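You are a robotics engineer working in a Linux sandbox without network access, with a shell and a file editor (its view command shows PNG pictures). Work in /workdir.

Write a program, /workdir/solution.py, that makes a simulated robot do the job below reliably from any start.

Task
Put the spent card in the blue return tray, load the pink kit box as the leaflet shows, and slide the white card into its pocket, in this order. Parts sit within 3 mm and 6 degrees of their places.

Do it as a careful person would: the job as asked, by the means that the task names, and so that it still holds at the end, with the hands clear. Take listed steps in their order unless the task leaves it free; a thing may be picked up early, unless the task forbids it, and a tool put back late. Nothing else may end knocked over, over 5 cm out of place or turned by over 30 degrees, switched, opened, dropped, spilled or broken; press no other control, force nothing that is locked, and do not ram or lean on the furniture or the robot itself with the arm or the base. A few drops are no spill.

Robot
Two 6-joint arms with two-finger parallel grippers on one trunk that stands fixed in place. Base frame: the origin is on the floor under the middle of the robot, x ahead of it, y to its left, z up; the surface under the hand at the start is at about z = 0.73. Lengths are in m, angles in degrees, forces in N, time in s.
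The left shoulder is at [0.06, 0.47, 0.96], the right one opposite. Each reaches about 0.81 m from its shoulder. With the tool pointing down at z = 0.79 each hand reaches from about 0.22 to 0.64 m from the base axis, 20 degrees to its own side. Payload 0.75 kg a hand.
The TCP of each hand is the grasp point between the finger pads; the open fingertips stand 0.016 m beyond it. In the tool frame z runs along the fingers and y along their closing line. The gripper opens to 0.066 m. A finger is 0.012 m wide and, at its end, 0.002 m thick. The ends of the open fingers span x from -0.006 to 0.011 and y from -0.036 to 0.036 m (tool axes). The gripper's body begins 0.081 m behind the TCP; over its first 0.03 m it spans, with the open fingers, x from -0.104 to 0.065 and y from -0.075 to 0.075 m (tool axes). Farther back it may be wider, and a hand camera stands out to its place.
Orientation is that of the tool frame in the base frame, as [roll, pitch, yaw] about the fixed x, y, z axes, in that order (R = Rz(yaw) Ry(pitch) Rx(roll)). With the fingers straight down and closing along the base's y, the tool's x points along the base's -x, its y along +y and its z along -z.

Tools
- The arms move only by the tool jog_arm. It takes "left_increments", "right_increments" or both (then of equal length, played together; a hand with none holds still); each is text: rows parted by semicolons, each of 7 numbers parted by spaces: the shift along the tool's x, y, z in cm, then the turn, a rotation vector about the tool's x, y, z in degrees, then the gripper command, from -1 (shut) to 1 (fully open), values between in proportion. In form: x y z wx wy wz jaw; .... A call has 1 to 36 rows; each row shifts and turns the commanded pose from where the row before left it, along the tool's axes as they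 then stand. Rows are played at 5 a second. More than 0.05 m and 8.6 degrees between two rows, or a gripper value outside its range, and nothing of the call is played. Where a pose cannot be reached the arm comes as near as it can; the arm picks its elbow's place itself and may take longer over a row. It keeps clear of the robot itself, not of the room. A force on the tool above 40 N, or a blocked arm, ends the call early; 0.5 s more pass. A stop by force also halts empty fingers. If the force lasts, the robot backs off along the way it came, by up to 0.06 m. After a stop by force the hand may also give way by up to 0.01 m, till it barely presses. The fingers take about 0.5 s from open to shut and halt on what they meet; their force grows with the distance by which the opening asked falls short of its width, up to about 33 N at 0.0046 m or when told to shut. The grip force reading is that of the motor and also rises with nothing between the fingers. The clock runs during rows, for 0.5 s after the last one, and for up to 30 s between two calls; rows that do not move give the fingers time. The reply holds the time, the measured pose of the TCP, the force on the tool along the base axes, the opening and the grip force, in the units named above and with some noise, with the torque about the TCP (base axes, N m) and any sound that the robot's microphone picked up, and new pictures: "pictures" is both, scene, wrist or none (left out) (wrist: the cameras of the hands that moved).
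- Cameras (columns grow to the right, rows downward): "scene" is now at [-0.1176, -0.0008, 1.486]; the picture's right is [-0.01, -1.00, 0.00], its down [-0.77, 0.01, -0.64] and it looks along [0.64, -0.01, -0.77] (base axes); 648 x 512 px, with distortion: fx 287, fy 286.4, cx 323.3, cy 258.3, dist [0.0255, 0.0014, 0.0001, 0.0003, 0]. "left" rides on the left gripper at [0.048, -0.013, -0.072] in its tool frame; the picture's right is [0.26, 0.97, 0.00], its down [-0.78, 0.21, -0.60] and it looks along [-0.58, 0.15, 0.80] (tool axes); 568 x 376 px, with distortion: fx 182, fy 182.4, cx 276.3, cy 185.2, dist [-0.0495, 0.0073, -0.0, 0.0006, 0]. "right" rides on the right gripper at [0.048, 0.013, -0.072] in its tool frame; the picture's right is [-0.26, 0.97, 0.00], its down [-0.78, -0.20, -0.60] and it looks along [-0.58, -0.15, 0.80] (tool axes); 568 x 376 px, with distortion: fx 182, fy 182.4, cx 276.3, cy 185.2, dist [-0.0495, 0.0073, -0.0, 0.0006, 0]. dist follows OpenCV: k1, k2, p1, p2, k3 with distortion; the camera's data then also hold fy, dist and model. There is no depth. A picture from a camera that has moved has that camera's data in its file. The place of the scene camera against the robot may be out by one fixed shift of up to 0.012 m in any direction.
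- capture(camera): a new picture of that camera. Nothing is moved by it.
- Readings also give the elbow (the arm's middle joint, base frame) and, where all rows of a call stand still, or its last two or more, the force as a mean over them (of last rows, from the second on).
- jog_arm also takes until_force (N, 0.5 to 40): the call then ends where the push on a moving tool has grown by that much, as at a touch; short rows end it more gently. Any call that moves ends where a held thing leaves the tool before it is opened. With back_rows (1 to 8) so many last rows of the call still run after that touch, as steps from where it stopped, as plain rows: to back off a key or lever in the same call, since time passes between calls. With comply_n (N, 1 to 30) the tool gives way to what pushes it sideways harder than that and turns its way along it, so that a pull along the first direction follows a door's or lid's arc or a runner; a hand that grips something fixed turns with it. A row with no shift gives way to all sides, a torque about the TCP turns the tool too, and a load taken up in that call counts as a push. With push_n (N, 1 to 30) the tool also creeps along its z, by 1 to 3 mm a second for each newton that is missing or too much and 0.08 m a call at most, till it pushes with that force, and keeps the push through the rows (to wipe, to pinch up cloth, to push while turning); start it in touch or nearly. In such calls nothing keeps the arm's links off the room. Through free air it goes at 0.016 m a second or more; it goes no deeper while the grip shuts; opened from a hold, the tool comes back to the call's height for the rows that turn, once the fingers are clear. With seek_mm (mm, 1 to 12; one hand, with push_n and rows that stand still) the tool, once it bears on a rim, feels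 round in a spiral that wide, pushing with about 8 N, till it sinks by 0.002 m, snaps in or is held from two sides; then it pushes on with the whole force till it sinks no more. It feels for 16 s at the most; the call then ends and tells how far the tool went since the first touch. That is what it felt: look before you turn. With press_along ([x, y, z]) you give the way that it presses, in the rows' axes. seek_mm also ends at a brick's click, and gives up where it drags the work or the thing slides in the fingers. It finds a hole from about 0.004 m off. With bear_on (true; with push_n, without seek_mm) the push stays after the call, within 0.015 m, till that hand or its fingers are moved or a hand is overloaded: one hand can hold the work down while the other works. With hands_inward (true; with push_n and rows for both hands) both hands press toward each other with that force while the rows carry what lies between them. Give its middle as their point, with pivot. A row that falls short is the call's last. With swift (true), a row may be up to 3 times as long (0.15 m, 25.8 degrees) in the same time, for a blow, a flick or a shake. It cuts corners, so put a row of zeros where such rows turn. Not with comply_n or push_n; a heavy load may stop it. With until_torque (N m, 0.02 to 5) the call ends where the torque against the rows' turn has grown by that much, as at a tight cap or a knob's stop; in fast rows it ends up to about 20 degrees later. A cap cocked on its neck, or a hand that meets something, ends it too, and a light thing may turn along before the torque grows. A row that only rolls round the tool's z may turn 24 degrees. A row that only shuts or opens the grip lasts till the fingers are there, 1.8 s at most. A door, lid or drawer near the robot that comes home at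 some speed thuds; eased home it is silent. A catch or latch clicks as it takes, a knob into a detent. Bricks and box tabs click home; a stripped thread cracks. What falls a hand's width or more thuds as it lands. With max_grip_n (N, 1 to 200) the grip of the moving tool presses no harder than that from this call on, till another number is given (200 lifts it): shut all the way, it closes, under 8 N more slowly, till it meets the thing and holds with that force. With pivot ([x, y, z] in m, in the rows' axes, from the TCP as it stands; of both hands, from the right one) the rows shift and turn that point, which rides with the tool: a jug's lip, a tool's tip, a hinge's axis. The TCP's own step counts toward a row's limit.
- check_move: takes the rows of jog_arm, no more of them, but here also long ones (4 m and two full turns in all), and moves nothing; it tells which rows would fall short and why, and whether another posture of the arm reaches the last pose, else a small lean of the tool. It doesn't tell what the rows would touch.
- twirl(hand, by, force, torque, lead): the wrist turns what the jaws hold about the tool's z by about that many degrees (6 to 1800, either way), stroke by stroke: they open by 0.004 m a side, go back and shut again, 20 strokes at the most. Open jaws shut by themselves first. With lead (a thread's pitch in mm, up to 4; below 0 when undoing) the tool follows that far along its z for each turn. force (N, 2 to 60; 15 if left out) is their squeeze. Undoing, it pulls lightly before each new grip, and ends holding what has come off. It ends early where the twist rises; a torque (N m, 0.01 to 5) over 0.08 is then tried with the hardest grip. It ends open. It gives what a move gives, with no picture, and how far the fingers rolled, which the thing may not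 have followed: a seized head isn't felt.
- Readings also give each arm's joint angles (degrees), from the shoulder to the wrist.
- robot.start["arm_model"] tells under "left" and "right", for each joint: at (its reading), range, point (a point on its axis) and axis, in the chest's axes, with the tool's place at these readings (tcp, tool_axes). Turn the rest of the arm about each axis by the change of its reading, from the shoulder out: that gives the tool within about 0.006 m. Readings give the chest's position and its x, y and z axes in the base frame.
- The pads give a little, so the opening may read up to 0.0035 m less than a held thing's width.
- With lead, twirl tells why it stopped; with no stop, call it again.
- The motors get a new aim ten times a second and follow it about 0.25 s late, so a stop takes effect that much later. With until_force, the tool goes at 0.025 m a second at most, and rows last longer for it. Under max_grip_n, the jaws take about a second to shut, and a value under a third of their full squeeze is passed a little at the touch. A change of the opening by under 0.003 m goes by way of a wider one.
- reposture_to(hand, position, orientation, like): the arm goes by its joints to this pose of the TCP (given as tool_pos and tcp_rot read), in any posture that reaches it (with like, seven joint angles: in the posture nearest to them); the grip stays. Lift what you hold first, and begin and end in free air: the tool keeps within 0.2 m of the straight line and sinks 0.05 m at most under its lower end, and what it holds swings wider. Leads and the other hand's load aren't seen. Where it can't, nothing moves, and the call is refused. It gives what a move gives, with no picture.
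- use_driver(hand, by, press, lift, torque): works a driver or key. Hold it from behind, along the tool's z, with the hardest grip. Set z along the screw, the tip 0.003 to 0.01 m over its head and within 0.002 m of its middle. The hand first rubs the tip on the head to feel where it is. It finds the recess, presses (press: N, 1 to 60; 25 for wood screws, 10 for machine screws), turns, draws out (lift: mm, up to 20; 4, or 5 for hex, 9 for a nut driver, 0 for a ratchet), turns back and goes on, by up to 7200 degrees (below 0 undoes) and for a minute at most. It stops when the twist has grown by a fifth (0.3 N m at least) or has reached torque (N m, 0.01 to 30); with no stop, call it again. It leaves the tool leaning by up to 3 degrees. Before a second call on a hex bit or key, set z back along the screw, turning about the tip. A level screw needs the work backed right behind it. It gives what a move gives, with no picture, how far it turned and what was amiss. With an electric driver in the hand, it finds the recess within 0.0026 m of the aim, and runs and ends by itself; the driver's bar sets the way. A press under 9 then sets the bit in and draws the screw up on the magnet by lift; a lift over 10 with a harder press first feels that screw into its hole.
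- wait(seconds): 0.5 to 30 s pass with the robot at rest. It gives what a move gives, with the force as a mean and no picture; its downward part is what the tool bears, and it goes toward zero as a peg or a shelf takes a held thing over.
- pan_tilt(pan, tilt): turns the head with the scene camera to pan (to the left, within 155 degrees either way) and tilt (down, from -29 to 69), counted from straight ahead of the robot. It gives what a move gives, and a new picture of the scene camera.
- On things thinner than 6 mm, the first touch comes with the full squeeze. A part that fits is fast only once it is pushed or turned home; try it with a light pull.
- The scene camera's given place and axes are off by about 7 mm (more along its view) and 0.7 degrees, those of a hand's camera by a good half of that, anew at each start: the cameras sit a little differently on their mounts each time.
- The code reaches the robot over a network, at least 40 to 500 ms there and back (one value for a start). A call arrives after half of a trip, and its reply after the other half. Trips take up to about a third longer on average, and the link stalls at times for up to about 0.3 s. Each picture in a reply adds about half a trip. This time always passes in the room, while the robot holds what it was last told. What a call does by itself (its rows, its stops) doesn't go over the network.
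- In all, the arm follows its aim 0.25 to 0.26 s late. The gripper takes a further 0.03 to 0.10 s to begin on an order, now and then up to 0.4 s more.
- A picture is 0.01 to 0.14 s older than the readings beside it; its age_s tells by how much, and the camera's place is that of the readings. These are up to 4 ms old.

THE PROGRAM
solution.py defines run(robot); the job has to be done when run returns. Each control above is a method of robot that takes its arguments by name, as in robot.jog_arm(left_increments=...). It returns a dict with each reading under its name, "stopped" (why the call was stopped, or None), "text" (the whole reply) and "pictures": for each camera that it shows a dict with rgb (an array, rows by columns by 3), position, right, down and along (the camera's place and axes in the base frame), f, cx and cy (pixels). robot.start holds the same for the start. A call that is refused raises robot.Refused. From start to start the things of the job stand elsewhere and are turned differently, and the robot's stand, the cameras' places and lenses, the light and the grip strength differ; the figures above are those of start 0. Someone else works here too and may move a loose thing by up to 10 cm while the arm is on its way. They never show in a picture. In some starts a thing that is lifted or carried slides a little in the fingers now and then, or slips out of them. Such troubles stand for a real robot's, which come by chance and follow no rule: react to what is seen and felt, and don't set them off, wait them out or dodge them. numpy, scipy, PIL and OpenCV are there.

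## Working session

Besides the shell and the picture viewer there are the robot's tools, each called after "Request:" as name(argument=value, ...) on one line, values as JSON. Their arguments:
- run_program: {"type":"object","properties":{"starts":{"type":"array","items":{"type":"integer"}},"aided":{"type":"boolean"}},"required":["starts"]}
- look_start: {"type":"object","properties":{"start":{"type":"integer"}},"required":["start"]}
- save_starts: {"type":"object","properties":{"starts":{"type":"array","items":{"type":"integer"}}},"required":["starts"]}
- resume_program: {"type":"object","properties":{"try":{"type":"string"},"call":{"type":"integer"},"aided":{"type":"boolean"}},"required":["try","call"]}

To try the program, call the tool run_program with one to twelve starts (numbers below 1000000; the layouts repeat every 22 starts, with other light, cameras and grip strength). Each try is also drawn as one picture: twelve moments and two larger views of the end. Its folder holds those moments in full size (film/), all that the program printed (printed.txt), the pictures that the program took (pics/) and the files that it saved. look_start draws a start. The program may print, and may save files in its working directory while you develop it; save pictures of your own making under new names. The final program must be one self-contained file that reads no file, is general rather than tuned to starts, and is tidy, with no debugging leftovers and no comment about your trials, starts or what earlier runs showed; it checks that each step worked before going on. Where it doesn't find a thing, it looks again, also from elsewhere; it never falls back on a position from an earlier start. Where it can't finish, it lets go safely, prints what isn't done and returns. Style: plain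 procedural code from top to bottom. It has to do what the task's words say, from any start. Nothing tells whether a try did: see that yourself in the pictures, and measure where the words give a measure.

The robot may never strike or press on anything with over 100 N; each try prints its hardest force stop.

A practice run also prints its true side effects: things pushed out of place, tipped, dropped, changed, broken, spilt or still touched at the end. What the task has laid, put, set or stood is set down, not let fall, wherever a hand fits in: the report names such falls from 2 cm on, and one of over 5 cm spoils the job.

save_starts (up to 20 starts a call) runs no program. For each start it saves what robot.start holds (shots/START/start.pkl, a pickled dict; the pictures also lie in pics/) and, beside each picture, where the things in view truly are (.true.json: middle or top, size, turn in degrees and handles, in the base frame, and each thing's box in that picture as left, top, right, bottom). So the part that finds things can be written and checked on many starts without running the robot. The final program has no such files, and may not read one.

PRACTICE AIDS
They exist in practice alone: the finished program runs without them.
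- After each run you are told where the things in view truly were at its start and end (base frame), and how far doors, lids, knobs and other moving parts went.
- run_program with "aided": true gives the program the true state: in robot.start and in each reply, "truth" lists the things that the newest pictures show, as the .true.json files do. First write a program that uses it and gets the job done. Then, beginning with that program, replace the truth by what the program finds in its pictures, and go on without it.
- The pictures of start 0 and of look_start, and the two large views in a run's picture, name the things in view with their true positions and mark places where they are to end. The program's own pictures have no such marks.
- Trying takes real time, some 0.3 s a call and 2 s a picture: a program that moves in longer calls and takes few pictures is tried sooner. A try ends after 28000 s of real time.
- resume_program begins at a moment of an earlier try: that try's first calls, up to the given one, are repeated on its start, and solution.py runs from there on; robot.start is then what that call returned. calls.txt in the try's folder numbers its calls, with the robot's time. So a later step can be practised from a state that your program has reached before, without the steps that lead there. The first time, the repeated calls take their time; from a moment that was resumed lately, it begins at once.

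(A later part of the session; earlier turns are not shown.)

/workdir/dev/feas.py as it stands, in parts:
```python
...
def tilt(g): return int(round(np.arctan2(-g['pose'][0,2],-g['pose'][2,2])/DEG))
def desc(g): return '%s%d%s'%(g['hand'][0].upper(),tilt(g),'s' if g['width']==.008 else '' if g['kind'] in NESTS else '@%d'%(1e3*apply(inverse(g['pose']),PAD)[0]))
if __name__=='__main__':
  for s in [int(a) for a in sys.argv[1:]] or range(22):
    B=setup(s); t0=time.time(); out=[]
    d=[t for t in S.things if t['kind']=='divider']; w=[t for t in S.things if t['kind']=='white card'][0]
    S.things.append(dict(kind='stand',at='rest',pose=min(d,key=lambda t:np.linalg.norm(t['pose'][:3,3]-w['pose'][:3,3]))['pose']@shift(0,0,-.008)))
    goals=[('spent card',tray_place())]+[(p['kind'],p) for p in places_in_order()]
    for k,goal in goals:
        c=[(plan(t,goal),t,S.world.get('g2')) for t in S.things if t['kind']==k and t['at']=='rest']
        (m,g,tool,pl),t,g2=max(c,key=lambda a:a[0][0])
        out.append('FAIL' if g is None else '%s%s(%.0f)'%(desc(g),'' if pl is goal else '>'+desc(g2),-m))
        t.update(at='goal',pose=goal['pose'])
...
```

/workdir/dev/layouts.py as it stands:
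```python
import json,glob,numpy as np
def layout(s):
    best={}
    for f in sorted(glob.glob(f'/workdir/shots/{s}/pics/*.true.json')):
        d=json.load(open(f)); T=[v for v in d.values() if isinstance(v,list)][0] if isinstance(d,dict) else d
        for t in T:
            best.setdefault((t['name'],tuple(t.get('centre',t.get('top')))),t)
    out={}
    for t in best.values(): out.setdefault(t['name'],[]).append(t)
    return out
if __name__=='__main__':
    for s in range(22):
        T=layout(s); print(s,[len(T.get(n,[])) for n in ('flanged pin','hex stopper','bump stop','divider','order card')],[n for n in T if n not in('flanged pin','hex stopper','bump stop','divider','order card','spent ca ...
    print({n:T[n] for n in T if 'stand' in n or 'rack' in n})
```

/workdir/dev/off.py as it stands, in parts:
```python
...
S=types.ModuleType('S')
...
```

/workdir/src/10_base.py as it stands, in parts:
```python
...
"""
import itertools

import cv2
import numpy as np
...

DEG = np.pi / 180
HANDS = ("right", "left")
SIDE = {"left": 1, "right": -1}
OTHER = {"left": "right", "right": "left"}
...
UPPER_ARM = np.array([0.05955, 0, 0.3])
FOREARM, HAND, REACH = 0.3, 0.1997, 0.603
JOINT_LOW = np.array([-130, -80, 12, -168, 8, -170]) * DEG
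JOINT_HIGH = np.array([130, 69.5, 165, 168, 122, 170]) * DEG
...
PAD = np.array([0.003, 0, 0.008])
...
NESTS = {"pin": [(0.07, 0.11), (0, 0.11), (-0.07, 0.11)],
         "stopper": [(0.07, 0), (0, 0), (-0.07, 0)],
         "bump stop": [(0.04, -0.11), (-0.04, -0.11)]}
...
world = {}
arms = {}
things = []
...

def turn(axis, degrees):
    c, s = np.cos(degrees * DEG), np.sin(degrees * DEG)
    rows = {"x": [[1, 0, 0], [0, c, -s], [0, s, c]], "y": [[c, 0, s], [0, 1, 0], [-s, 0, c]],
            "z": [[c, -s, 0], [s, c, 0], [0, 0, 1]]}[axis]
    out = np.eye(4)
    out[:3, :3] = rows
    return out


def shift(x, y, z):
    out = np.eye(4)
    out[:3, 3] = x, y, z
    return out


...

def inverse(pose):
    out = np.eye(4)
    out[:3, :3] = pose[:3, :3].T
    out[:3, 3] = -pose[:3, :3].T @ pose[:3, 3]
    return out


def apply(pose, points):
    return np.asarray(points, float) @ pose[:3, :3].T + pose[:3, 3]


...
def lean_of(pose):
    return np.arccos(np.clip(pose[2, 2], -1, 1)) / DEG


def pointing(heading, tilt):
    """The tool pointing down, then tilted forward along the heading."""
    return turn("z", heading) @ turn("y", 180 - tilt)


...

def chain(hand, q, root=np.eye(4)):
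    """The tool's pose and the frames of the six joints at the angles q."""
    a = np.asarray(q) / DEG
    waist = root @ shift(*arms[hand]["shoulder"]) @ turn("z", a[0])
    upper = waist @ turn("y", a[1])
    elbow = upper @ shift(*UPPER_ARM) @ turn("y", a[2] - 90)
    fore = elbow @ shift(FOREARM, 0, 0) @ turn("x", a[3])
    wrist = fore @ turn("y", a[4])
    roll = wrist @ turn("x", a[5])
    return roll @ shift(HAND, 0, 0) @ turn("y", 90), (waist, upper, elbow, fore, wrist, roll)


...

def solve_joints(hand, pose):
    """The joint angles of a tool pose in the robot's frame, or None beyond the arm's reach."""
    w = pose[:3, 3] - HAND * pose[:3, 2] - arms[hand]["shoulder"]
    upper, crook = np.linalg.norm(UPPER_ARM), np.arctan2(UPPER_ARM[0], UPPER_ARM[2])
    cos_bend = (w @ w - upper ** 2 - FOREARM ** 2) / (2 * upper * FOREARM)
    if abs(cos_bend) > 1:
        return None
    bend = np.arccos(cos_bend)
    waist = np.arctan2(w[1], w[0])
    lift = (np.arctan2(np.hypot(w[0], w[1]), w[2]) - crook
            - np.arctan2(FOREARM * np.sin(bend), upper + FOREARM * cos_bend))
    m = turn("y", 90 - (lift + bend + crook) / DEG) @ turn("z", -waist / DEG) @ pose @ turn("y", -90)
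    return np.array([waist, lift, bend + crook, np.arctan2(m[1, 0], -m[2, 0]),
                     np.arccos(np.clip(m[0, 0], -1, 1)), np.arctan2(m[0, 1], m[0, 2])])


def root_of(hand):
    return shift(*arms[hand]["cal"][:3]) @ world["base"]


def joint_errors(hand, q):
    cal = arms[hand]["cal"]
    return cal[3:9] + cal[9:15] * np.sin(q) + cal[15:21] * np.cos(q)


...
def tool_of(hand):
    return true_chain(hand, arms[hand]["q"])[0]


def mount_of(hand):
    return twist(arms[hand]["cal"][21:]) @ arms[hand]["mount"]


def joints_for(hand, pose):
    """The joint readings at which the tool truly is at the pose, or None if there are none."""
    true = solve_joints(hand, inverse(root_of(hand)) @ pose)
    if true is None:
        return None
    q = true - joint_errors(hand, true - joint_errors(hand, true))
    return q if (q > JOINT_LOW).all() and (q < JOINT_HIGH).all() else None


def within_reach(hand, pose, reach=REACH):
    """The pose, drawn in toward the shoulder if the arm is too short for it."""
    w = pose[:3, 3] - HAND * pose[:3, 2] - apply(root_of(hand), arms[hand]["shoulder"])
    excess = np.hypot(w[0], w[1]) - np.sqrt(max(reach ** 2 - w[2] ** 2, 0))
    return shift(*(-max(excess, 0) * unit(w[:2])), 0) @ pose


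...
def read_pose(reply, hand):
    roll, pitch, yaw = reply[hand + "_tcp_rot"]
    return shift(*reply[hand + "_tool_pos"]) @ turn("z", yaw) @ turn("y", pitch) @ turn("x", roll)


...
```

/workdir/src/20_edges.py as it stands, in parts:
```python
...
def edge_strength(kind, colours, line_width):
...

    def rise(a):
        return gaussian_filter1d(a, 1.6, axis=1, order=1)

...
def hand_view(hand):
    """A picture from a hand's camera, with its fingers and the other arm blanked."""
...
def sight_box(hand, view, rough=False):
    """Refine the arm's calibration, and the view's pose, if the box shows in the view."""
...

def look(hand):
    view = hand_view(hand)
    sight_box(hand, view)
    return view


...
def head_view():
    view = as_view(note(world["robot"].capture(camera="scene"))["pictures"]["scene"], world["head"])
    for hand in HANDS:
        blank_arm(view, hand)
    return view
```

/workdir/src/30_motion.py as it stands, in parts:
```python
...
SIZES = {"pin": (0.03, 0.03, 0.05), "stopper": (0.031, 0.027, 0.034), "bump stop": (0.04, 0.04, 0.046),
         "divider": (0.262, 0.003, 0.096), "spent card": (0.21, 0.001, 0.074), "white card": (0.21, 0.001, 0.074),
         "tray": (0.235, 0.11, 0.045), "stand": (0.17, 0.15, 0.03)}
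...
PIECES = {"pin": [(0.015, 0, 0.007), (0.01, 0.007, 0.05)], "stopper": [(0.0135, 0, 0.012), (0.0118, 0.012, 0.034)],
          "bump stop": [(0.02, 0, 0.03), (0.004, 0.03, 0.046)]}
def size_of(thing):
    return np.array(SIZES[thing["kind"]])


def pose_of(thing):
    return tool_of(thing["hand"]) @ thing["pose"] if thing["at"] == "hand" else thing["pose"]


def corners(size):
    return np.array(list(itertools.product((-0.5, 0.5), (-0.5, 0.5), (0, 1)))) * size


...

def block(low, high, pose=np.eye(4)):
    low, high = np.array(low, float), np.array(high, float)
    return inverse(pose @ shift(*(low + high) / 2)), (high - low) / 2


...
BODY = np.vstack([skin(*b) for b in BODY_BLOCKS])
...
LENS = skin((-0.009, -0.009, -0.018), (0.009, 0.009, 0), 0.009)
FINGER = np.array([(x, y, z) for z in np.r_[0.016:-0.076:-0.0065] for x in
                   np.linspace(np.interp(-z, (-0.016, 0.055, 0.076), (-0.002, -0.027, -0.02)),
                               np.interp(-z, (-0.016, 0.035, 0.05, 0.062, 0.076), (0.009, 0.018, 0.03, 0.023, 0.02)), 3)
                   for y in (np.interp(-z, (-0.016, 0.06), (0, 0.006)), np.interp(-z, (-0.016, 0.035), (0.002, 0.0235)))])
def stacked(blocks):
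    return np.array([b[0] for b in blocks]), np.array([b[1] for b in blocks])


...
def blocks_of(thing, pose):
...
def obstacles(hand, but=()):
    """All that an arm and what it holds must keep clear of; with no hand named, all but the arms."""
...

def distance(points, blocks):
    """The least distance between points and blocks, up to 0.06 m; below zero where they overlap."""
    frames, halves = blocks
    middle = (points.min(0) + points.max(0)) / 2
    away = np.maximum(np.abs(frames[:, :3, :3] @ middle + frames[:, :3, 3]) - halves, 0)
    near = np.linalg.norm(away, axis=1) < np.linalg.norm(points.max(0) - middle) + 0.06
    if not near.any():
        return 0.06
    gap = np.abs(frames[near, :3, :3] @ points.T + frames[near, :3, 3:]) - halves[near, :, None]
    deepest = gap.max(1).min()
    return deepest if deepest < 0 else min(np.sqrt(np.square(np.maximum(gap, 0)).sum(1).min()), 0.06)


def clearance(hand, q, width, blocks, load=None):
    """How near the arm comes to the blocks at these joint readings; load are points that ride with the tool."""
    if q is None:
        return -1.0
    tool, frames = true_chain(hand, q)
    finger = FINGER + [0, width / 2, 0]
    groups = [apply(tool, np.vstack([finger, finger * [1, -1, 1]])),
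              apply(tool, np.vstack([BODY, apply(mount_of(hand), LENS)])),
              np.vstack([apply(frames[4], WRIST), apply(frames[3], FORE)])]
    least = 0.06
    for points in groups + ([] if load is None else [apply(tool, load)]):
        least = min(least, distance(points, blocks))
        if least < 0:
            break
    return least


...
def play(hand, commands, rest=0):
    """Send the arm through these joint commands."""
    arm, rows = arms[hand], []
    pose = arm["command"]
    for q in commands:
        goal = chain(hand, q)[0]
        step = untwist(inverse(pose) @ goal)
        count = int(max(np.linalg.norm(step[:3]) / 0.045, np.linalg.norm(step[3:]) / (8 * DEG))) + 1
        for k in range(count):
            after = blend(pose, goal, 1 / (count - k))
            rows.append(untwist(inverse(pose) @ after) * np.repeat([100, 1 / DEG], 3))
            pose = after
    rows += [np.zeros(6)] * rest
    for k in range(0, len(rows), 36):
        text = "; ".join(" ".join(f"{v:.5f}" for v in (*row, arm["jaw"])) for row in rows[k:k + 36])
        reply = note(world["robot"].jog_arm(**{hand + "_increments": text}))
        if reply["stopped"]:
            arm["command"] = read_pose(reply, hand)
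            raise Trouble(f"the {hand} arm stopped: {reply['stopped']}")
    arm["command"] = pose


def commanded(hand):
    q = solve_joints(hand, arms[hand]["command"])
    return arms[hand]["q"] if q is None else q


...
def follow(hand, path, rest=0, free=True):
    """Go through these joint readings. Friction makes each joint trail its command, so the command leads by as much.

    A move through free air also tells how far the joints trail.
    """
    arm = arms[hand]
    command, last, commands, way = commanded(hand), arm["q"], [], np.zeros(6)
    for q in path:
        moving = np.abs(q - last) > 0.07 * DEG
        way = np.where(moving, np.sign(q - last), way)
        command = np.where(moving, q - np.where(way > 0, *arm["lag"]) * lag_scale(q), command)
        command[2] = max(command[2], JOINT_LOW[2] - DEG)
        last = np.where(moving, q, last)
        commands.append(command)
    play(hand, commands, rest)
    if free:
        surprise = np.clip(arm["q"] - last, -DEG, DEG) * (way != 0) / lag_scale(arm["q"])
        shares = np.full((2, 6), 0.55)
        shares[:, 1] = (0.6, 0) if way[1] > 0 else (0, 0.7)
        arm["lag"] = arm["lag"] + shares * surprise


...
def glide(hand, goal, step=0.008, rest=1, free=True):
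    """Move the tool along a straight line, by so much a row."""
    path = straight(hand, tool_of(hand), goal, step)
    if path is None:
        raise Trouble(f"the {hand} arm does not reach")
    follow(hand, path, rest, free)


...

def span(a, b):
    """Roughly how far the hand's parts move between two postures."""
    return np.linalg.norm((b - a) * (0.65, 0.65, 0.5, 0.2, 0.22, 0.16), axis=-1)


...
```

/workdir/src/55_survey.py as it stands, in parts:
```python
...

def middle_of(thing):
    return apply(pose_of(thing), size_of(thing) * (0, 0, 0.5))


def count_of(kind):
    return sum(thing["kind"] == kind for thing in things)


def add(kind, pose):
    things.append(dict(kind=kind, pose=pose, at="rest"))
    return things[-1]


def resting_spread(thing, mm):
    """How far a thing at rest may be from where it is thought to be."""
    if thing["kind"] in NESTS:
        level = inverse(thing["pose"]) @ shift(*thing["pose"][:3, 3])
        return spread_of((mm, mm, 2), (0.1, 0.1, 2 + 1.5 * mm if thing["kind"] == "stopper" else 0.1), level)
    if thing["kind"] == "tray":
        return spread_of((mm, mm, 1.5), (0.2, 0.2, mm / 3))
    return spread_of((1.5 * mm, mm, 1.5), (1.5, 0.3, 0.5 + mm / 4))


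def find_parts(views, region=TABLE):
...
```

```bash
cd /workdir && cp -r src tmp/src_v1 && cat > src/50_grasps.py <<'EOF'
# ---------------------------------------------------------------- choosing grasps

BACK = 0.045
# Where each kind is gripped: along it, how high, its width there, and what speaks against that place.
HOLDS = {"pin": [(0, 0.027, 0.02, 0), (0, 0.034, 0.02, 2), (0, 0.042, 0.02, 8)],
         "stopper": [(0, 0.0215, 0.024, 0), (0, 0.027, 0.024, 5)],
         "bump stop": [(0, 0.023, 0.04, 0), (0, 0.041, 0.008, 7)],
         "divider": [(-x, z, 0.003, 40 * x + cost) for x in (0, 0.03, 0.055, 0.075, 0.095, 0.11) for z, cost in ((0.066, 0), (0.08, 5))],
         "spent card": [(-x, 0.059, 0.001, 25 * x) for x in (0, 0.03, 0.06)],
         "white card": [(-x, 0.059, 0.001, 25 * x) for x in (0, 0.03, 0.06, 0.09)]}
TILTS = (0, 8, 16, 24, 32, 39, 46, 53, 59, 64, -16, -32)
SIDE_TILTS = (46, 53, 60, 75, 90, 105, 120, 135, 150)
SYMMETRY = {"pin": 10, "bump stop": 10, "stopper": 60, "divider": 180, "spent card": 180, "white card": 180}
LIFTS = {"pin": 0.022, "stopper": 0.022, "bump stop": 0.022, "divider": 0.05, "white card": 0.05, "spent card": 0.06}
LYING = {"pin": 96.6, "stopper": 94, "bump stop": 90}
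NO_GOOD, DETOUR = -100, 8


def grasps_of(kind, fallen):
    """All the ways to hold that kind, each with the thing's pose in the tool's frame."""
    ways = [(shift(x, 0, z) @ pointing(0, tilt) @ shift(*-PAD), width, 0.018, cost + (tilt / 40) ** 2 + (tilt < 0))
            for x, z, width, cost in HOLDS[kind] for tilt in TILTS if kind in NESTS or 0 <= tilt <= 59]
    if fallen and kind in NESTS:
        _, z, width, _ = HOLDS[kind][0]
        length, shallow = SIZES[kind][2], shift(*-PAD) @ shift(0, 0, -0.003)
        ways += [(shift(0, 0, z - 0.003 * (tilt > 60)) @ pointing(0, s * tilt) @ shallow, width, 0.012, 2.5)
                 for tilt in SIDE_TILTS for s in (1, -1)]
        ways += [(shift(0, 0, length / 2) @ turn("x", s) @ pointing(0, 0) @ shallow, length, 0.012, 5) for s in (90, -90)]
    grasps, solid = [], stacked(blocks_of(dict(kind=kind), np.eye(4)))
    for hand, (tool, width, spare, cost) in itertools.product(HANDS, ways):
        if distance(apply(tool, np.vstack([BODY, apply(mount_of(hand), LENS)])), solid) > 0.003:
            grasps += [dict(hand=hand, kind=kind, pose=inverse(turn("z", spin) @ tool), width=width, opening=width + spare, cost=cost)
                       for spin in (range(0, 60, 10) if kind == "stopper" else (0,))]
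    return sorted(grasps, key=lambda grasp: grasp["cost"])


def comfort(q):
    """How well the arm can steer in this posture, and how far it is from its joints' limits: zero at best."""
    a = q / DEG
    cramped = np.maximum([(32 - a[2]) / 8, (30 - a[4]) / 7, (a[4] - 100) / 8, (a[1] - 61) / 3], 0)
    return -np.square(cramped).sum() - (a[3] / 110) ** 4 - (a[5] / 125) ** 4 - (a[3] / 150) ** 2 - (a[5] / 150) ** 2


def best_tool(grasp, place, blocks):
    """The merit of the best tool pose that has the thing at the place, and that pose. The ways up and back count too.

    A thing that is already in the hand is given some slack.
    """
    hand, held, found, slack = grasp["hand"], inverse(grasp["pose"]), [], grasp.get("at") == "hand"
    least = -0.004 if slack else 0.0025
    if place["at"] == "hand":
        others_half = block((-1, -0.5, 0), (1, 0.008, 1), shift(0, place["pose"][1, 3], 0) @ turn("z", 90 - 90 * SIDE[hand]))
        blocks = stacked(list(zip(*blocks)) + [others_half])
    for spin in range(0, 360, SYMMETRY[grasp["kind"]]):
        tool = place["pose"] @ turn("z", spin) @ held
        q = joints_for(hand, tool) if tool[2, 2] < 0.1 else None
        if q is not None:
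            found.append((comfort(q), spin, tool, q))
    best = NO_GOOD, None
    for ease, _, tool, q in sorted(found, reverse=True):
        if ease <= best[0]:
            break
        others = [joints_for(hand, within_reach(hand, p) if slack else p)
                  for p in (shift(0, 0, place["lift"]) @ tool, tool @ shift(0, 0, -BACK))]
        if any(other is None for other in others):
            continue
        gap = 0.012
        for posture in [q] + others:
            if gap > least:
                gap = min(gap, clearance(hand, posture, grasp["opening"], blocks, nimble=2.5))
        merit = min(ease, comfort(others[0])) - ((0.012 - gap) * 330) ** 2
        if gap > least and merit > best[0]:
            best = merit, tool
    return best


def place_of(thing):
    if thing["at"] == "hand":
        return dict(pose=pose_of(thing), lift=0, at="hand", giver=thing["hand"])
    return dict(pose=thing["pose"], lift=LIFTS[thing["kind"]], at=thing["at"])


def resting(kind, attitude, point):
    """The pose of a part in this attitude with its middle over the point and its lowest edge at the point's level."""
    lowest = min(z * attitude[2, 2] - radius * np.sin(lean_of(attitude) * DEG) for radius, *ends in PIECES[kind] for z in ends)
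    return shift(*(point - np.r_[attitude[:2, 2] * SIZES[kind][2] / 2, lowest])) @ attitude


def meeting_pose():
    return world["base"] @ shift(0.35, 0, 1.0) @ turn("z", 90)


def spots_for(thing, fallen):
    """Where a thing may change hands or be gripped anew: the air for plates, else free places on the table."""
    kind = thing["kind"]
    if kind not in NESTS:
        return [dict(pose=meeting_pose(), lift=0, at="hand", giver=hand) for hand in HANDS]
    others = [middle_of(t)[:2] for t in things if t is not thing and t["at"] == "rest"]
    points = [(-0.228, y, 0) for y in (0, 0.06, -0.06, 0.12, -0.12, 0.18, -0.18, -0.26, 0.28)]
    points += [(-0.23, y, 0) for y in (-0.35, -0.43, -0.51)] + [(x, y, 0.003) for x in (-0.065, -0.125) for y in (-0.33, -0.4)]
    points = [np.array(p) for p in points if all(np.linalg.norm(p[:2] - other) > 0.06 for other in others)]
    poses = [shift(*p) for p in points]
    if fallen:
        poses += [resting(kind, turn("z", heading) @ turn("y", LYING[kind]), p)
                  for p in points[:2] + points[-1:] for heading in range(0, 360, 60)]
    return [dict(pose=pose, lift=0.025, at="rest") for pose in poses]


def plan(thing, goal):
    """The first leg of the thing's best way to the goal: the way's merit, the grasp, its tool pose, and where it goes.

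    The grasp is the thing itself if it is best carried on as it is held.
    """
    fallen = lean_of(pose_of(thing)) > 12 or thing.get("fallen", False)
    blocks, places, memo = obstacles(None, [thing]), [place_of(thing), goal] + spots_for(thing, fallen), {}
    grasps, in_hand = grasps_of(thing["kind"], fallen), thing["at"] == "hand"
    offered = in_hand and np.linalg.norm(pose_of(thing)[:3, 3] - meeting_pose()[:3, 3]) < 0.04

    def tool_at(g, p):
        if (g, p) not in memo:
            memo[g, p] = best_tool(grasps[g], places[p], blocks)
        return memo[g, p]

    def leg(a, b, least):
        best = least, None, None
        if a == 0 and in_hand and places[b].get("giver", thing["hand"]) == thing["hand"]:
            merit, tool = best_tool(thing, places[b], blocks)
            if merit > least:
                best = merit, thing, tool
        for g, grasp in enumerate(grasps if a or offered or not in_hand else []):
            if -grasp["cost"] <= best[0]:
                break
            if (places[a].get("giver") != grasp["hand"] and places[b].get("giver", grasp["hand"]) == grasp["hand"]
                    and tool_at(g, b)[0] - grasp["cost"] > best[0]):
                merit = tool_at(g, a)[0] + tool_at(g, b)[0] - grasp["cost"]
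                if merit > best[0]:
                    best = merit, grasp, tool_at(g, a)[1]
        return best

    worth, waiting, first = np.full(len(places), NO_GOOD * 0.99), list(range(1, len(places))), (None, None, None)
    worth[1] = DETOUR
    while waiting:
        b = max(waiting, key=lambda p: worth[p])
        waiting.remove(b)
        for a in [0] + waiting:
            merit, grasp, tool = leg(a, b, max(worth[a], worth[0] + DETOUR * (a > 0)) - worth[b] + DETOUR)
            if grasp is not None:
                worth[a] = worth[b] - DETOUR + merit
                first = first if a else (grasp, tool, places[b])
                #DBG places[a]['next'] = grasp, places[b]
    return worth[0], *first
EOF
python3 - <<'EOF'
p='/workdir/src/30_motion.py'; s=open(p).read()
s=s.replace('''def clearance(hand, q, width, blocks, load=None):
    """How near the arm comes to the blocks at these joint readings; load are points that ride with the tool."""''',
'''def clearance(hand, q, width, blocks, load=None, nimble=1):
    """How near the arm comes to the blocks at these joint readings.

    load are points that ride with the tool; the fingers' distance counts nimble times.
    """''')
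s=s.replace('''    for points in groups + ([] if load is None else [apply(tool, load)]):
        least = min(least, distance(points, blocks))
''','''    for points, factor in zip(groups + ([] if load is None else [apply(tool, load)]), (nimble, 1, 1, 1)):
        least = min(least, distance(points, blocks) * factor)
''')
s=s.replace('''            arm["command"] = read_pose(reply, hand)
            raise Trouble''','''            for each in HANDS:
                arms[each]["command"] = read_pose(reply, each)
                if "left the tool" in reply["stopped"] and f"({each} hand)" in reply["stopped"] and arms[each]["held"]:
                    lose(arms[each]["held"])
            raise Trouble''')
s=s.replace('''def corners(size):''','''def middle_of(thing):
    return apply(pose_of(thing), size_of(thing) * (0, 0, 0.5))


def count_of(kind):
    return sum(thing["kind"] == kind for thing in things)


def add(kind, pose):
    things.append(dict(kind=kind, pose=pose, at="rest"))
    return things[-1]


def lose(thing):
    """Strike a thing that is no longer where it was, and note where to begin the search for it."""
    world["lost at"] = middle_of(thing)
    things[:] = [t for t in things if t is not thing]
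    for arm in arms.values():
        if arm["held"] is thing:
            arm["held"] = None


def corners(size):''')
s=s.replace('''    command, last, commands, way = commanded(hand), arm["q"], [], np.zeros(6)
''','''    command, last, commands, way = commanded(hand), arm["q"], [], np.zeros(6)
    lag = arm["lag"] + np.array([0, 0.4 * DEG, 0, 0, 0, 0]) * (arm["held"] is not None and "card" not in arm["held"]["kind"])
''')
s=s.replace('np.where(way > 0, *arm["lag"])','np.where(way > 0, *lag)')
s=s.replace('''def span(a, b):''','''def rise(hand, height):
    """Lift the tool straight up."""
    goal = shift(0, 0, height) @ tool_of(hand)
    for _ in range(3):
        if goal[2, 3] - tool_of(hand)[2, 3] > 0.3 * height:
            glide(hand, goal, free=False)
            goal = shift(0, 0, 0.15 * height) @ goal


def span(a, b):''')
open(p,'w').write(s)
p='/workdir/src/55_survey.py'; s=open(p).read()
a=s.index('def middle_of'); b=s.index('def resting_spread')
s=s[:a]+s[b:]
open(p,'w').write(s)
p='/workdir/src/20_edges.py'; s=open(p).read()
s=s.replace('''def look(hand):
    view = hand_view(hand)
    sight_box(hand, view)
    return view
''','''def look(camera):
    if camera == "scene":
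        return head_view()
    view = hand_view(camera)
    sight_box(camera, view)
    return view
''').replace("    def rise(a):","    def slope(a):").replace("rise(","slope(")
open(p,'w').write(s)
p='dev/feas.py'; s=open(p).read()
s=s.replace('''        c=[(plan(t,goal),t,S.world.get('g2')) for t in S.things if t['kind']==k and t['at']=='rest']
        (m,g,tool,pl),t,g2=max(c,key=lambda a:a[0][0])
        out.append('FAIL' if g is None else '%s%s(%.0f)'%(desc(g),'' if pl is goal else '>'+desc(g2),-m))''','''        c=[(plan(t,goal),t) for t in S.things if t['kind']==k and t['at']=='rest']
        (m,g,tool,pl),t=max(c,key=lambda a:a[0][0])
        out.append('FAIL' if g is None else '%s(%.0f)'%(chainof(g,pl,goal),-m))''')
s=s.replace("def desc(g): return '%s%d%s'%(g['hand'][0].upper(),tilt(g),'s' if g['width']==.008 else '' if g['kind'] in NESTS else '@%d'%(1e3*apply(inverse(g['pose']),PAD)[0]))",
"""def desc(g):
    p=apply(inverse(g['pose']),PAD)*1e3
    return '%s%d^%d%s'%(g['hand'][0].upper(),tilt(g),round(p[2]),'' if g['kind'] in NESTS else '@%d'%round(-p[0]))
def chainof(g,pl,goal):
    s=desc(g)
    while pl is not goal: g,pl=pl['next']; s+='>'+desc(g)
    return s""")
open(p,'w').write(s)
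EOF
grep -n "slope" src/20_edges.py | head -12; (python3 dev/feas.py 0 1 2 3 4 5 6 7 8 9 10 > tmp/f1.txt 2>&1 &); python3 dev/feas.py 11 12 13 14 15 16 17 18 19 20 21 > tmp/f2.txt 2>&1; sleep 20; cat tmp/f1.txt tmp/f2.txt
```

```text
73:    def slope(a):
79:        return -slope(red - green) / inside(light) * (inside(pink) > 0.3) * plain / 0.04
91:        return slope(light) / outside(light, 4) * (outside(tint, 4) < 0.45) * (inside(tint, 4) < 0.55) / 0.012
93:        return slope(light) / (inside(light) + 8) * (inside(light, 9) < 125) / 0.05
95:        return -slope(blue - red) / inside(light) * (inside(blue - red) > 0.4 * inside(light)) / 0.04
97:        return -slope(green - blue) / inside(light) * (inside(green - blue) > 0.25 * inside(light)) / 0.025
98:    return np.sqrt((slope(colours) ** 2).mean(2)) / (inside(light, 3) + outside(light, 3)) * 2 / 0.015
152:            misses, slopes = [], []
158:                slope = (across[1:] - across[0]).T * 1e5
160:                slopes.append(np.hstack([slope, np.cross(edges[:, :3], slope)]))
161:            miss, slope = np.concatenate(misses), np.vstack(slopes)
163:            info = slope.T @ (slope * weight[:, None])
Still running in the background as job /tmp/bash_jobs.1000/b68d817b13c4 (pid 2158).
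```

```bash
cd /workdir && cat tmp/f1.txt tmp/f2.txt; uptime
```

```text
0 [0.57 0.  ] R0^59@60(2) R0^27>L39^34(13) R0^27>L24^27(9) R0^27>L0^27(9) R53^21(7) R46^22(6) R-16^21(5) R24^41(9) R8^23(4) L16^66@110>R24^80@95(24) L16^80@95(12) L0^59@60(2) 119s
1 [0.52 0.05] R8^59@60(4) L46^27(6) R0^27>L0^27(9) R0^27>L0^27(9) R53^21(7) R32^22(5) R39^21(7) R32^41(9) R0^23(3) L24^80@95(11) L16^66@0(0) L0^59@0(0) 151s
2 [ 0.57 -0.05] R0^59@30(2) R0^27>L39^42(21) R46^27(4) R0^27>L-16^27(11) R39^21(5) R24^21(4) R8^22(2) R16^23(6) R0^23(2) L16^66@110>R24^80@95(22) FAIL L8^59@90(3) 83s
3 [0.52 0.05] R8^59@60(4) R0^27>L24^27(10) R0^27>L0^27(9) R0^27>L0^27(9) L32^22(4) R32^22(5) R-32^22(7) R24^41(8) R0^23(2) L24^80@95(12) L16^66@0(0) L0^59@0(0) 268s
11 [0.52 0.05] R8^59@60(4) R0^27>L24^27(9) R-16^27>L24^27(10) R39^27>L0^27(13) R53^21(7) R32^22(6) L32^22(8) R24^41(8) R0^23(2) L46^80@0(16) L8^66@30(1) L0^59@0(0) 208s
12 [0.57 0.  ] R0^59@60(2) R0^27>L39^34(13) R0^27>L24^27(10) R39^27>L0^27(14) R53^21(6) L32^22(6) R-16^21(5) R24^41(8) R8^23(3) L16^66@110>R24^80@95(23) L39^66@0(10) L0^59@60(2) 137s
13 [0.57 0.  ] FAIL L39^34(4) R0^27>L24^27(9) R-16^27>L0^27(12) R53^21(6) R32^22(6) R-16^21(5) R24^41(8) R8^23(3) L24^66@95>R24^80@95(22) L39^66@0(7) L0^59@60(2) 264s
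 18:04:00 up  1:18,  0 users,  load average: 2.31, 2.06, 1.35
```

```bash
cd /workdir && pkill -f feas.py; python3 - <<'EOF'
p='/workdir/src/10_base.py'; s=open(p).read()
a=s.index('def solve_joints'); b=s.index('def root_of')
s=s[:a]+'''def solve_joints(hand, poses):
    """The joint angles of tool poses in the robot's frame; not numbers beyond the arm's reach."""
    x, y, z = np.moveaxis(poses[..., :3, 3] - HAND * poses[..., :3, 2] - arms[hand]["shoulder"], -1, 0)
    upper, crook = np.linalg.norm(UPPER_ARM), np.arctan2(UPPER_ARM[0], UPPER_ARM[2])
    cos_bend = (x * x + y * y + z * z - upper ** 2 - FOREARM ** 2) / (2 * upper * FOREARM)
    bend, waist = np.arccos(np.where(np.abs(cos_bend) <= 1, cos_bend, np.nan)), np.arctan2(y, x)
    lift = np.arctan2(np.hypot(x, y), z) - crook - np.arctan2(FOREARM * np.sin(bend), upper + FOREARM * cos_bend)
    ahead, aside, up = np.moveaxis(poses[..., :3, :3], (-2, -1), (0, 1))
    ahead, aside = ahead * np.cos(waist) + aside * np.sin(waist), aside * np.cos(waist) - ahead * np.sin(waist)
    c, s = np.cos(lift + bend + crook), np.sin(lift + bend + crook)
    ahead, up = ahead * s + up * c, up * s - ahead * c
    return np.stack([waist, lift, bend + crook, np.arctan2(aside[2], -up[2]), np.arccos(np.clip(ahead[2], -1, 1)),
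                     np.arctan2(ahead[1], -ahead[0])], -1)


'''+s[b:]
a=s.index('def joints_for'); b=s.index('def within_reach')
s=s[:a]+'''def postures(hand, poses):
    """The joint readings at which the tool truly is at these poses, and whether they are within the joints' ranges."""
    true = solve_joints(hand, inverse(root_of(hand)) @ poses)
    q = true - joint_errors(hand, true - joint_errors(hand, true))
    return q, ((q > JOINT_LOW) & (q < JOINT_HIGH)).all(-1)


def joints_for(hand, pose):
    q, reached = postures(hand, pose)
    return q if reached else None


'''+s[b:]
s=s.replace('''def turn(axis, degrees):
    c, s = np.cos(degrees * DEG), np.sin(degrees * DEG)
    rows = {"x": [[1, 0, 0], [0, c, -s], [0, s, c]], "y": [[c, 0, s], [0, 1, 0], [-s, 0, c]],
            "z": [[c, -s, 0], [s, c, 0], [0, 0, 1]]}[axis]
    out = np.eye(4)
    out[:3, :3] = rows
    return out


def shift(x, y, z):
    out = np.eye(4)
''','''def turn(axis, degrees):
    i, j = {"x": (1, 2), "y": (2, 0), "z": (0, 1)}[axis]
    out = SAME.copy()
    out[i, i] = out[j, j] = math.cos(degrees * DEG)
    out[j, i] = math.sin(degrees * DEG)
    out[i, j] = -out[j, i]
    return out


def shift(x, y, z):
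    out = SAME.copy()
''').replace("import itertools\n","import itertools\nimport math\n").replace('DEG = np.pi / 180\n','DEG = np.pi / 180\nSAME = np.eye(4)\n').replace("def inverse(pose):\n    out = np.eye(4)","def inverse(pose):\n    out = SAME.copy()").replace("root=np.eye(4)","root=SAME")
open(p,'w').write(s)
p='/workdir/src/30_motion.py'; s=open(p).read()
s=s.replace('return arms[hand]["q"] if q is None else q','return arms[hand]["q"] if np.isnan(q).any() else q')
s=s.replace('''def distance(points, blocks):
    """The least distance between points and blocks, up to 0.06 m; below zero where they overlap."""
    frames, halves = blocks
    middle = (points.min(0) + points.max(0)) / 2
    away = np.maximum(np.abs(frames[:, :3, :3] @ middle + frames[:, :3, 3]) - halves, 0)
    near = np.linalg.norm(away, axis=1) < np.linalg.norm(points.max(0) - middle) + 0.06
    if not near.any():
        return 0.06
    gap = np.abs(frames[near, :3, :3] @ points.T + frames[near, :3, 3:]) - halves[near, :, None]
    deepest = gap.max(1).min()
    return deepest if deepest < 0 else min(np.sqrt(np.square(np.maximum(gap, 0)).sum(1).min()), 0.06)
''','''def distance(points, blocks, most=0.06):
    """The least distance between points and blocks, up to a limit; below zero where they overlap."""
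    frames, halves = blocks
    points = np.ascontiguousarray(points.T)
    low, high = points.min(1), points.max(1)
    away = np.abs(frames[:, :3, :3] @ (low + high) / 2 + frames[:, :3, 3]) - halves
    near = (away - np.abs(frames[:, :3, :3]) @ (high - low) / 2).max(1) < most
    if not near.any():
        return most
    gap = np.abs(frames[near, :3, :3] @ points + frames[near, :3, 3:]) - halves[near, :, None]
    deepest = gap.max(1).min()
    return deepest if deepest < 0 else min(np.sqrt(np.square(np.maximum(gap, 0)).sum(1).min()), most)
''')
s=s.replace("load=None, nimble=1):","load=None, nimble=1, least=0.06):").replace("    least = 0.06\n    for points, factor","    for points, factor").replace("distance(points, blocks) * factor)","distance(points, blocks, least / factor) * factor)")
s=s.replace('"""How near the arm comes to the blocks at these joint readings.\n','"""How near the arm comes to the blocks at these joint readings, if nearer than least.\n')
s=s.replace("pose=np.eye(4)):","pose=SAME):")
open(p,'w').write(s)

p='/workdir/src/50_grasps.py'; s=open(p).read()
s=s.replace('''"spent card": [(-x, 0.059, 0.001, 25 * x) for x in (0, 0.03, 0.06)],
         "white card": [(-x, 0.059, 0.001, 25 * x) for x in (0, 0.03, 0.06, 0.09)]}''','''"spent card": [(-x, z, 0.001, 25 * x + cost) for x in (0, 0.03, 0.06, 0.085) for z, cost in ((0.059, 0), (0.065, 5))]}
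HOLDS["white card"] = HOLDS["spent card"]''').replace("BACK = 0.045\n","")
s=s.replace('''        if distance(apply(tool, np.vstack([BODY, apply(mount_of(hand), LENS)])), solid) > 0.003:
            grasps += [dict(hand=hand, kind=kind, pose=inverse(turn("z", spin) @ tool), width=width, opening=width + spare, cost=cost)
                       for spin in (range(0, 60, 10) if kind == "stopper" else (0,))]
''','''        if distance(apply(tool, np.vstack([BODY, apply(mount_of(hand), LENS)])), solid, 0.01) > 0.003:
            back = next(b for b in np.r_[0.035:0.2:0.005] if distance(apply(tool, FINGER * [1, 0, 1] - [0, 0, b]), solid) > 0.014)
            grasps += [dict(hand=hand, kind=kind, pose=inverse(turn("z", spin) @ tool), width=width, opening=width + spare,
                            back=back, cost=cost) for spin in (range(0, 60, 10) if kind == "stopper" else (0,))]
''')
s=s.replace('''    cramped = np.maximum([(32 - a[2]) / 8''','''    cramped = np.maximum([(32 - a[2]) / 8''').replace("    a = q / DEG\n    cramped","    a = q.T / DEG\n    cramped").replace("-np.square(cramped).sum() -","-np.square(cramped).sum(0) -")
a=s.index('    hand, held, found, slack'); b=s.index('def place_of')
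s=s[:a]+'''    hand, slack = grasp["hand"], grasp.get("at") == "hand"
    if place["at"] == "hand":
        others_half = block((-1, -0.5, 0), (1, 0.008, 1), shift(0, place["pose"][1, 3], 0) @ turn("z", 90 - 90 * SIDE[hand]))
        blocks = stacked(list(zip(*blocks)) + [others_half])
    tools = place["pose"] @ SPINS[::SYMMETRY[grasp["kind"]]] @ inverse(grasp["pose"])
    q, reached = postures(hand, np.array([tools, shift(0, 0, place["lift"] * (not slack)) @ tools, tools @ shift(0, 0, -grasp["back"])]))
    ease = np.where(reached.all(0) & (tools[:, 2, 2] < 0.1), np.minimum(comfort(q[0]), comfort(q[1])), NO_GOOD)
    best, least = (NO_GOOD / 2, None), -0.004 if slack else 0.0025
    for k in np.argsort(-ease):
        if ease[k] <= best[0]:
            break
        gap = 0.012
        for posture in q[:, k]:
            if gap > least:
                gap = clearance(hand, posture, grasp["opening"], blocks, None, 2.5, gap)
        merit = ease[k] - ((0.012 - gap) * 330) ** 2
        if gap > least and merit > best[0]:
            best = merit, tools[k]
    return best if best[1] is not None else (NO_GOOD, None)


'''+s[b:]
s=s.replace("NO_GOOD, DETOUR = -100, 8\n",'SPINS = np.array([turn("z", spin) for spin in range(360)])\nNO_GOOD, DETOUR = -100, 8\n')
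a=s.index('def spots_for')
s=s[:a]+'''def spots_for(kind, fallen):
    """Where a thing may change hands or be gripped anew: the air for plates, else free places on the table."""
    if kind not in NESTS:
        return [dict(pose=meeting_pose(), lift=0, at="hand", giver=hand) for hand in HANDS]
    taken = [middle_of(t)[:2] for t in things if t["at"] == "rest"]
    points = [(-0.228, y, 0) for y in (0, 0.06, -0.06, 0.12, -0.12, 0.18, -0.18, -0.26, 0.28)]
    points += [(-0.23, y, 0) for y in (-0.35, -0.43, -0.51)] + [(x, y, 0.003) for x in (-0.065, -0.125) for y in (-0.33, -0.4)]
    points = [np.array(p) for p in points if all(np.linalg.norm(p[:2] - other) > 0.06 for other in taken)]
    poses = [shift(*p) for p in points]
    if fallen:
        poses += [resting(kind, turn("z", heading) @ turn("y", LYING[kind]), p)
                  for p in points[:2] + points[-1:] for heading in range(0, 360, 60)]
    return [dict(pose=pose, lift=0.025, at="rest") for pose in poses]


def plan(choice, goal):
    """The first leg of the best way to the goal for one of these things, or None.

    It gives the thing, the grasp, the tool's pose and where the leg ends. For a thing that is best carried on
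    as it is held, the grasp is the thing itself and the pose is that at the leg's end.
    """
    kind, held = goal["kind"], choice[0] if choice[0]["at"] == "hand" else None
    fallen = any(lean_of(pose_of(thing)) > 12 or thing.get("fallen") for thing in choice)
    places = [place_of(thing) for thing in choice] + [goal] + spots_for(kind, fallen)
    blocks = [obstacles(None, [thing]) for thing in choice] + [obstacles(None, [held])] * len(places)
    grasps, memo = grasps_of(kind, fallen), {}
    offered = held and np.linalg.norm(pose_of(held)[:3, 3] - meeting_pose()[:3, 3]) < 0.04

    def tool_at(g, p):
        if (g, p) not in memo:
            memo[g, p] = best_tool(grasps[g], places[p], blocks[p])
        return memo[g, p]

    def leg(a, b, least):
        best = least, None, None
        if held and a == 0 and places[b].get("giver", held["hand"]) == held["hand"]:
            merit, tool = best_tool(held, places[b], blocks[b])
            if merit > least:
                best = merit, held, tool
        for g, grasp in enumerate(grasps if a or offered or not held else []):
            if -grasp["cost"] <= best[0]:
                break
            if (places[a].get("giver") != grasp["hand"] and places[b].get("giver", grasp["hand"]) == grasp["hand"]
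                    and tool_at(g, b)[0] - grasp["cost"] > best[0]):
                merit = tool_at(g, a)[0] + tool_at(g, b)[0] - grasp["cost"]
                if merit > best[0]:
                    best = merit, grasp, tool_at(g, a)[1]
        return best

    worth, waiting = np.full(len(places), NO_GOOD * 0.9), list(range(len(choice), len(places)))
    worth[len(choice)], best = DETOUR, (NO_GOOD * 0.9, None)
    while waiting:
        b = max(waiting, key=lambda p: worth[p])
        waiting.remove(b)
        for a in range(len(choice)):
            merit, grasp, tool = leg(a, b, best[0] + 0.3 - worth[b] + DETOUR)
            if grasp is not None:
                best = worth[b] - DETOUR + merit, (choice[a], grasp, tool, places[b])
        for a in waiting:
            merit, grasp, _ = leg(a, b, max(worth[a], best[0] + DETOUR + 1) - worth[b] + DETOUR)
            if grasp is not None:
                worth[a] = worth[b] - DETOUR + merit
                #DBG places[a]['next'] = grasp, places[b]
    #DBG world['merit'] = best[0]
    return best[1]
'''
open(p,'w').write(s)
p='dev/feas.py'; s=open(p).read()
s=s.replace('''        c=[(plan(t,goal),t) for t in S.things if t['kind']==k and t['at']=='rest']
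        (m,g,tool,pl),t=max(c,key=lambda a:a[0][0])
''','''        c=[t for t in S.things if t['kind']==k and t['at']=='rest']; goal['kind']=k
        t,g,tool,pl=plan(c,goal) or (c[0],None,None,None); m=S.world['merit']
''')
open(p,'w').write(s)
EOF
timeout 500 python3 -m cProfile -s tottime dev/feas.py 2 2>&1 | head -24 | cut -c1-250
```

```text
2 [ 0.57 -0.05] R0^59@30(2) R0^27>L39^42(21) R46^27(4) R0^27>L-16^27(11) R39^21(5) R24^21(4) R8^22(2) R16^23(6) R0^23(2) L16^66@110>R24^80@95(22) FAIL L8^59@85(3) 22s
         1659641 function calls (1644377 primitive calls) in 27.116 seconds

   Ordered by: internal time

   ncalls  tottime  percall  cumtime  percall filename:lineno(function)
    16166    4.118    0.000    6.288    0.000 SRC:710(distance)
    29819    1.669    0.000    1.738    0.000 SRC:85(apply)
     1742    1.544    0.001    2.879    0.002 SRC:130(solve_joints)
   104957    1.520    0.000    1.520    0.000 {method 'reduce' of 'numpy.ufunc' objects}
     4682    1.064    0.000   11.700    0.002 SRC:724(clearance)
     1742    1.060    0.001   17.627    0.010 SRC:1130(best_tool)
     5858    1.023    0.000    1.023    0.000 {Rodrigues}
    15300    0.671    0.000    1.041    0.000 shape_base.py:220(vstack)
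     4758    0.669    0.000    1.417    0.000 SRC:112(chain)
     3484    0.651    0.000    0.733    0.000 SRC:1123(comfort)
    71/68    0.643    0.009    0.794    0.012 {built-in method _imp.create_dynamic}
     8166    0.575    0.000    0.575    0.000 SRC:149(joint_errors)
     6425    0.498    0.000    0.674    0.000 SRC:145(root_of)
      786    0.459    0.001    0.459    0.001 {method 'read' of '_io.BufferedReader' objects}
    36845    0.449    0.000    0.695    0.000 SRC:52(turn)
      396    0.406    0.001    0.406    0.001 {built-in method marshal.loads}
     5858    0.391    0.000    1.539    0.000 SRC:67(twist)
    37420    0.366    0.000    0.518    0.000 SRC:61(shift)
```

```bash
cd /workdir && export OPENBLAS_NUM_THREADS=1 OMP_NUM_THREADS=1; (python3 dev/feas.py 0 1 2 3 4 5 6 7 8 9 10 > tmp/f1.txt 2>&1 &); timeout 500 python3 dev/feas.py 11 12 13 14 15 16 17 18 19 20 21 > tmp/f2.txt 2>&1; sleep 10; cat tmp/f1.txt tmp/f2.txt
```

```text
0 [0.57 0.  ] R0^59@60(2) R0^27>L39^34(13) R0^27>L24^27(9) R0^27>L0^27(9) R53^21(7) R46^22(6) R-16^21(5) R24^41(9) R8^23(4) L16^66@110>R24^80@95(24) L16^80@95(12) L0^59@60(2) 19s
1 [0.52 0.05] R0^59@85(3) L46^27(6) R0^27>L0^27(9) R0^27>L0^27(9) R53^21(7) R32^22(5) R39^21(7) R32^41(9) R0^23(3) L24^80@95(11) L16^66@0(0) L0^59@0(0) 32s
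2 [ 0.57 -0.05] R0^59@30(2) R0^27>L39^42(21) R46^27(4) R0^27>L-16^27(11) R39^21(5) R24^21(4) R8^22(2) R16^23(6) R0^23(2) L16^66@110>R24^80@95(22) FAIL L8^59@85(3) 25s
3 [0.52 0.05] R0^59@85(3) R0^27>L24^27(10) R0^27>L0^27(9) R0^27>L0^27(9) L32^22(3) R32^22(5) R-32^22(8) R24^41(8) R0^23(2) L24^80@95(12) L16^66@0(0) L0^59@0(0) 45s
4 [0.57 0.  ] R0^59@60(3) R0^27>L39^34(14) R0^27>L24^27(10) R-16^27>L0^27(12) R53^21(7) L32^22(3) R-16^21(6) R24^41(8) R8^23(3) L16^66@110>R24^80@95(22) L24^80@75(10) L0^59@60(2) 34s
5 [0.57 0.05] R8^59@85(5) L32^27(1) R0^27>L16^27(9) R0^27>L0^27(9) L39^21(5) R46^22(6) R32^22>L-16^21(14) R32^41(8) R16^23(6) FAIL L32^66@0(3) L0^59@0(0) 32s
6 [ 0.52 -0.05] R0^59@0(1) R53^27(6) R32^27(4) R24^34(5) R-32^22(5) R16^22(2) R0^22(1) R0^23(2) R0^23(2) L16^66@110>R24^80@95(22) L24^80@95(11) L0^59@60(2) 24s
7 [0.52 0.05] R0^59@85(3) R0^27>L16^27(9) R0^27>L16^27(9) R0^27>L0^27(10) L39^21(6) R32^22(5) R39^21(8) R24^41(8) R0^23(2) L46^80@0(12) L16^66@0(1) L0^59@0(0) 46s
8 [ 0.52 -0.05] R0^59@0(1) L32^34(6) R39^27(5) R24^34(5) R-32^22(5) R16^22(2) R0^22(1) R0^23(2) R-32^41(16) L24^66@95>R24^80@95(23) L39^66@0(5) L8^59@30(2) 37s
9 [0.52 0.05] R0^59@85(4) R0^27>L16^27(9) R0^27>L16^27(9) R-16^27>L0^27(12) R53^21(6) R32^22(5) R39^21(6) R24^41(8) R0^23(2) L46^80@0(11) L16^66@0(1) L0^59@0(0) 55s
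10 [0.52 0.  ] R0^59@30(2) R0^27>L24^27(9) R46^27(6) R0^27>L0^27(9) R39^21(6) R24^21(4) R8^22(1) R8^23(4) R0^23(3) L16^66@110>R24^80@95(22) L16^66@55(3) L0^59@30(1) 41s
11 [0.52 0.05] R0^59@85(3) R0^27>L24^27(9) R0^27>L0^27(10) R39^27>L0^27(13) R53^21(7) R32^22(6) L32^22(8) R24^41(8) R0^23(2) L46^80@0(16) L8^66@30(1) L0^59@0(0) 34s
12 [0.57 0.  ] R0^59@60(2) R0^27>L39^34(13) R0^27>L24^27(10) R39^27>L0^27(14) R53^21(6) L39^21(5) R-16^21(5) R24^41(8) R8^23(3) L16^66@110>R24^80@95(23) L39^66@0(10) L0^59@60(2) 65s
13 [0.57 0.  ] R8^65@30(13) L39^34(4) R0^27>L24^27(9) R-16^27>L0^27(12) R53^21(6) R32^22(6) R-16^21(5) R24^41(8) R8^23(3) L24^66@95>R24^80@95(22) L39^66@0(7) L0^59@60(2) 59s
14 [0.57 0.  ] R0^59@60(3) L39^34(4) L32^27(1) R0^27>L0^27(9) R53^21(7) R39^21(6) R-16^21(5) R24^41(8) R8^23(5) L16^66@110>R24^80@95(23) L39^66@0(6) L0^59@60(2) 24s
15 [0.57 0.  ] R0^59@60(3) R0^27>L39^34(13) R-16^27>L24^27(11) R39^27>L0^27(12) R53^21(7) R32^22(5) R-16^21(5) R24^41(9) R8^23(4) L16^66@110>R24^80@95(22) L39^66@0(5) L0^59@60(2) 53s
16 [0.52 0.1 ] R8^59@85(5) L32^27(2) R0^27>L16^27(9) R0^27>L0^27(9) L24^21(2) R46^22(7) R0^22>L0^22(10) R32^41(10) R-16^23(7) L32^66@0(2) L8^66@0(0) L0^59@0(0) 61s
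17 [0.57 0.  ] R0^59@60(3) R0^27>L39^34(13) R0^27>L24^27(9) R0^27>L0^27(9) R53^21(6) R32^22(5) R46^22(9) R24^41(8) R-16^23(7) L16^66@110>R24^80@95(23) L16^80@95(11) L0^59@60(2) 45s
18 [0.62 0.05] R24^59@60(8) R16^27>L32^34(18) R0^27>L39^27(10) R24^27>L0^27(10) L53^21(12) R0^22>L32^21(12) R32^22>L-16^22(16) FAIL R24^41(11) FAIL L39^66@0(2) L0^59@60(2) 42s
19 [0.62 0.  ] R8^59@85(4) R32^27>L64^42(36) R0^27>L32^27(11) R32^27>L-16^27(17) FAIL R46^22(5) R32^27(20) R32^41(10) R16^23(6) L24^66@95>R32^80@75(27) L32^80@75(16) FAIL 38s
20 [0.52 0.05] R0^59@85(3) R0^27>L24^27(11) R0^27>L0^27(9) R0^27>L0^27(9) R53^21(7) R32^22(6) R-32^22(8) R24^41(8) R0^23(4) L24^80@95(16) L16^66@0(0) L0^59@0(0) 41s
21 [0.57 0.  ] R0^59@60(3) L39^34(5) R0^27>L24^27(9) R0^27>L0^27(9) R53^21(6) R32^22(5) R-16^21(5) R24^41(8) R8^23(4) L24^66@95>R24^80@95(22) L39^66@0(5) L0^59@60(2) 24s
```

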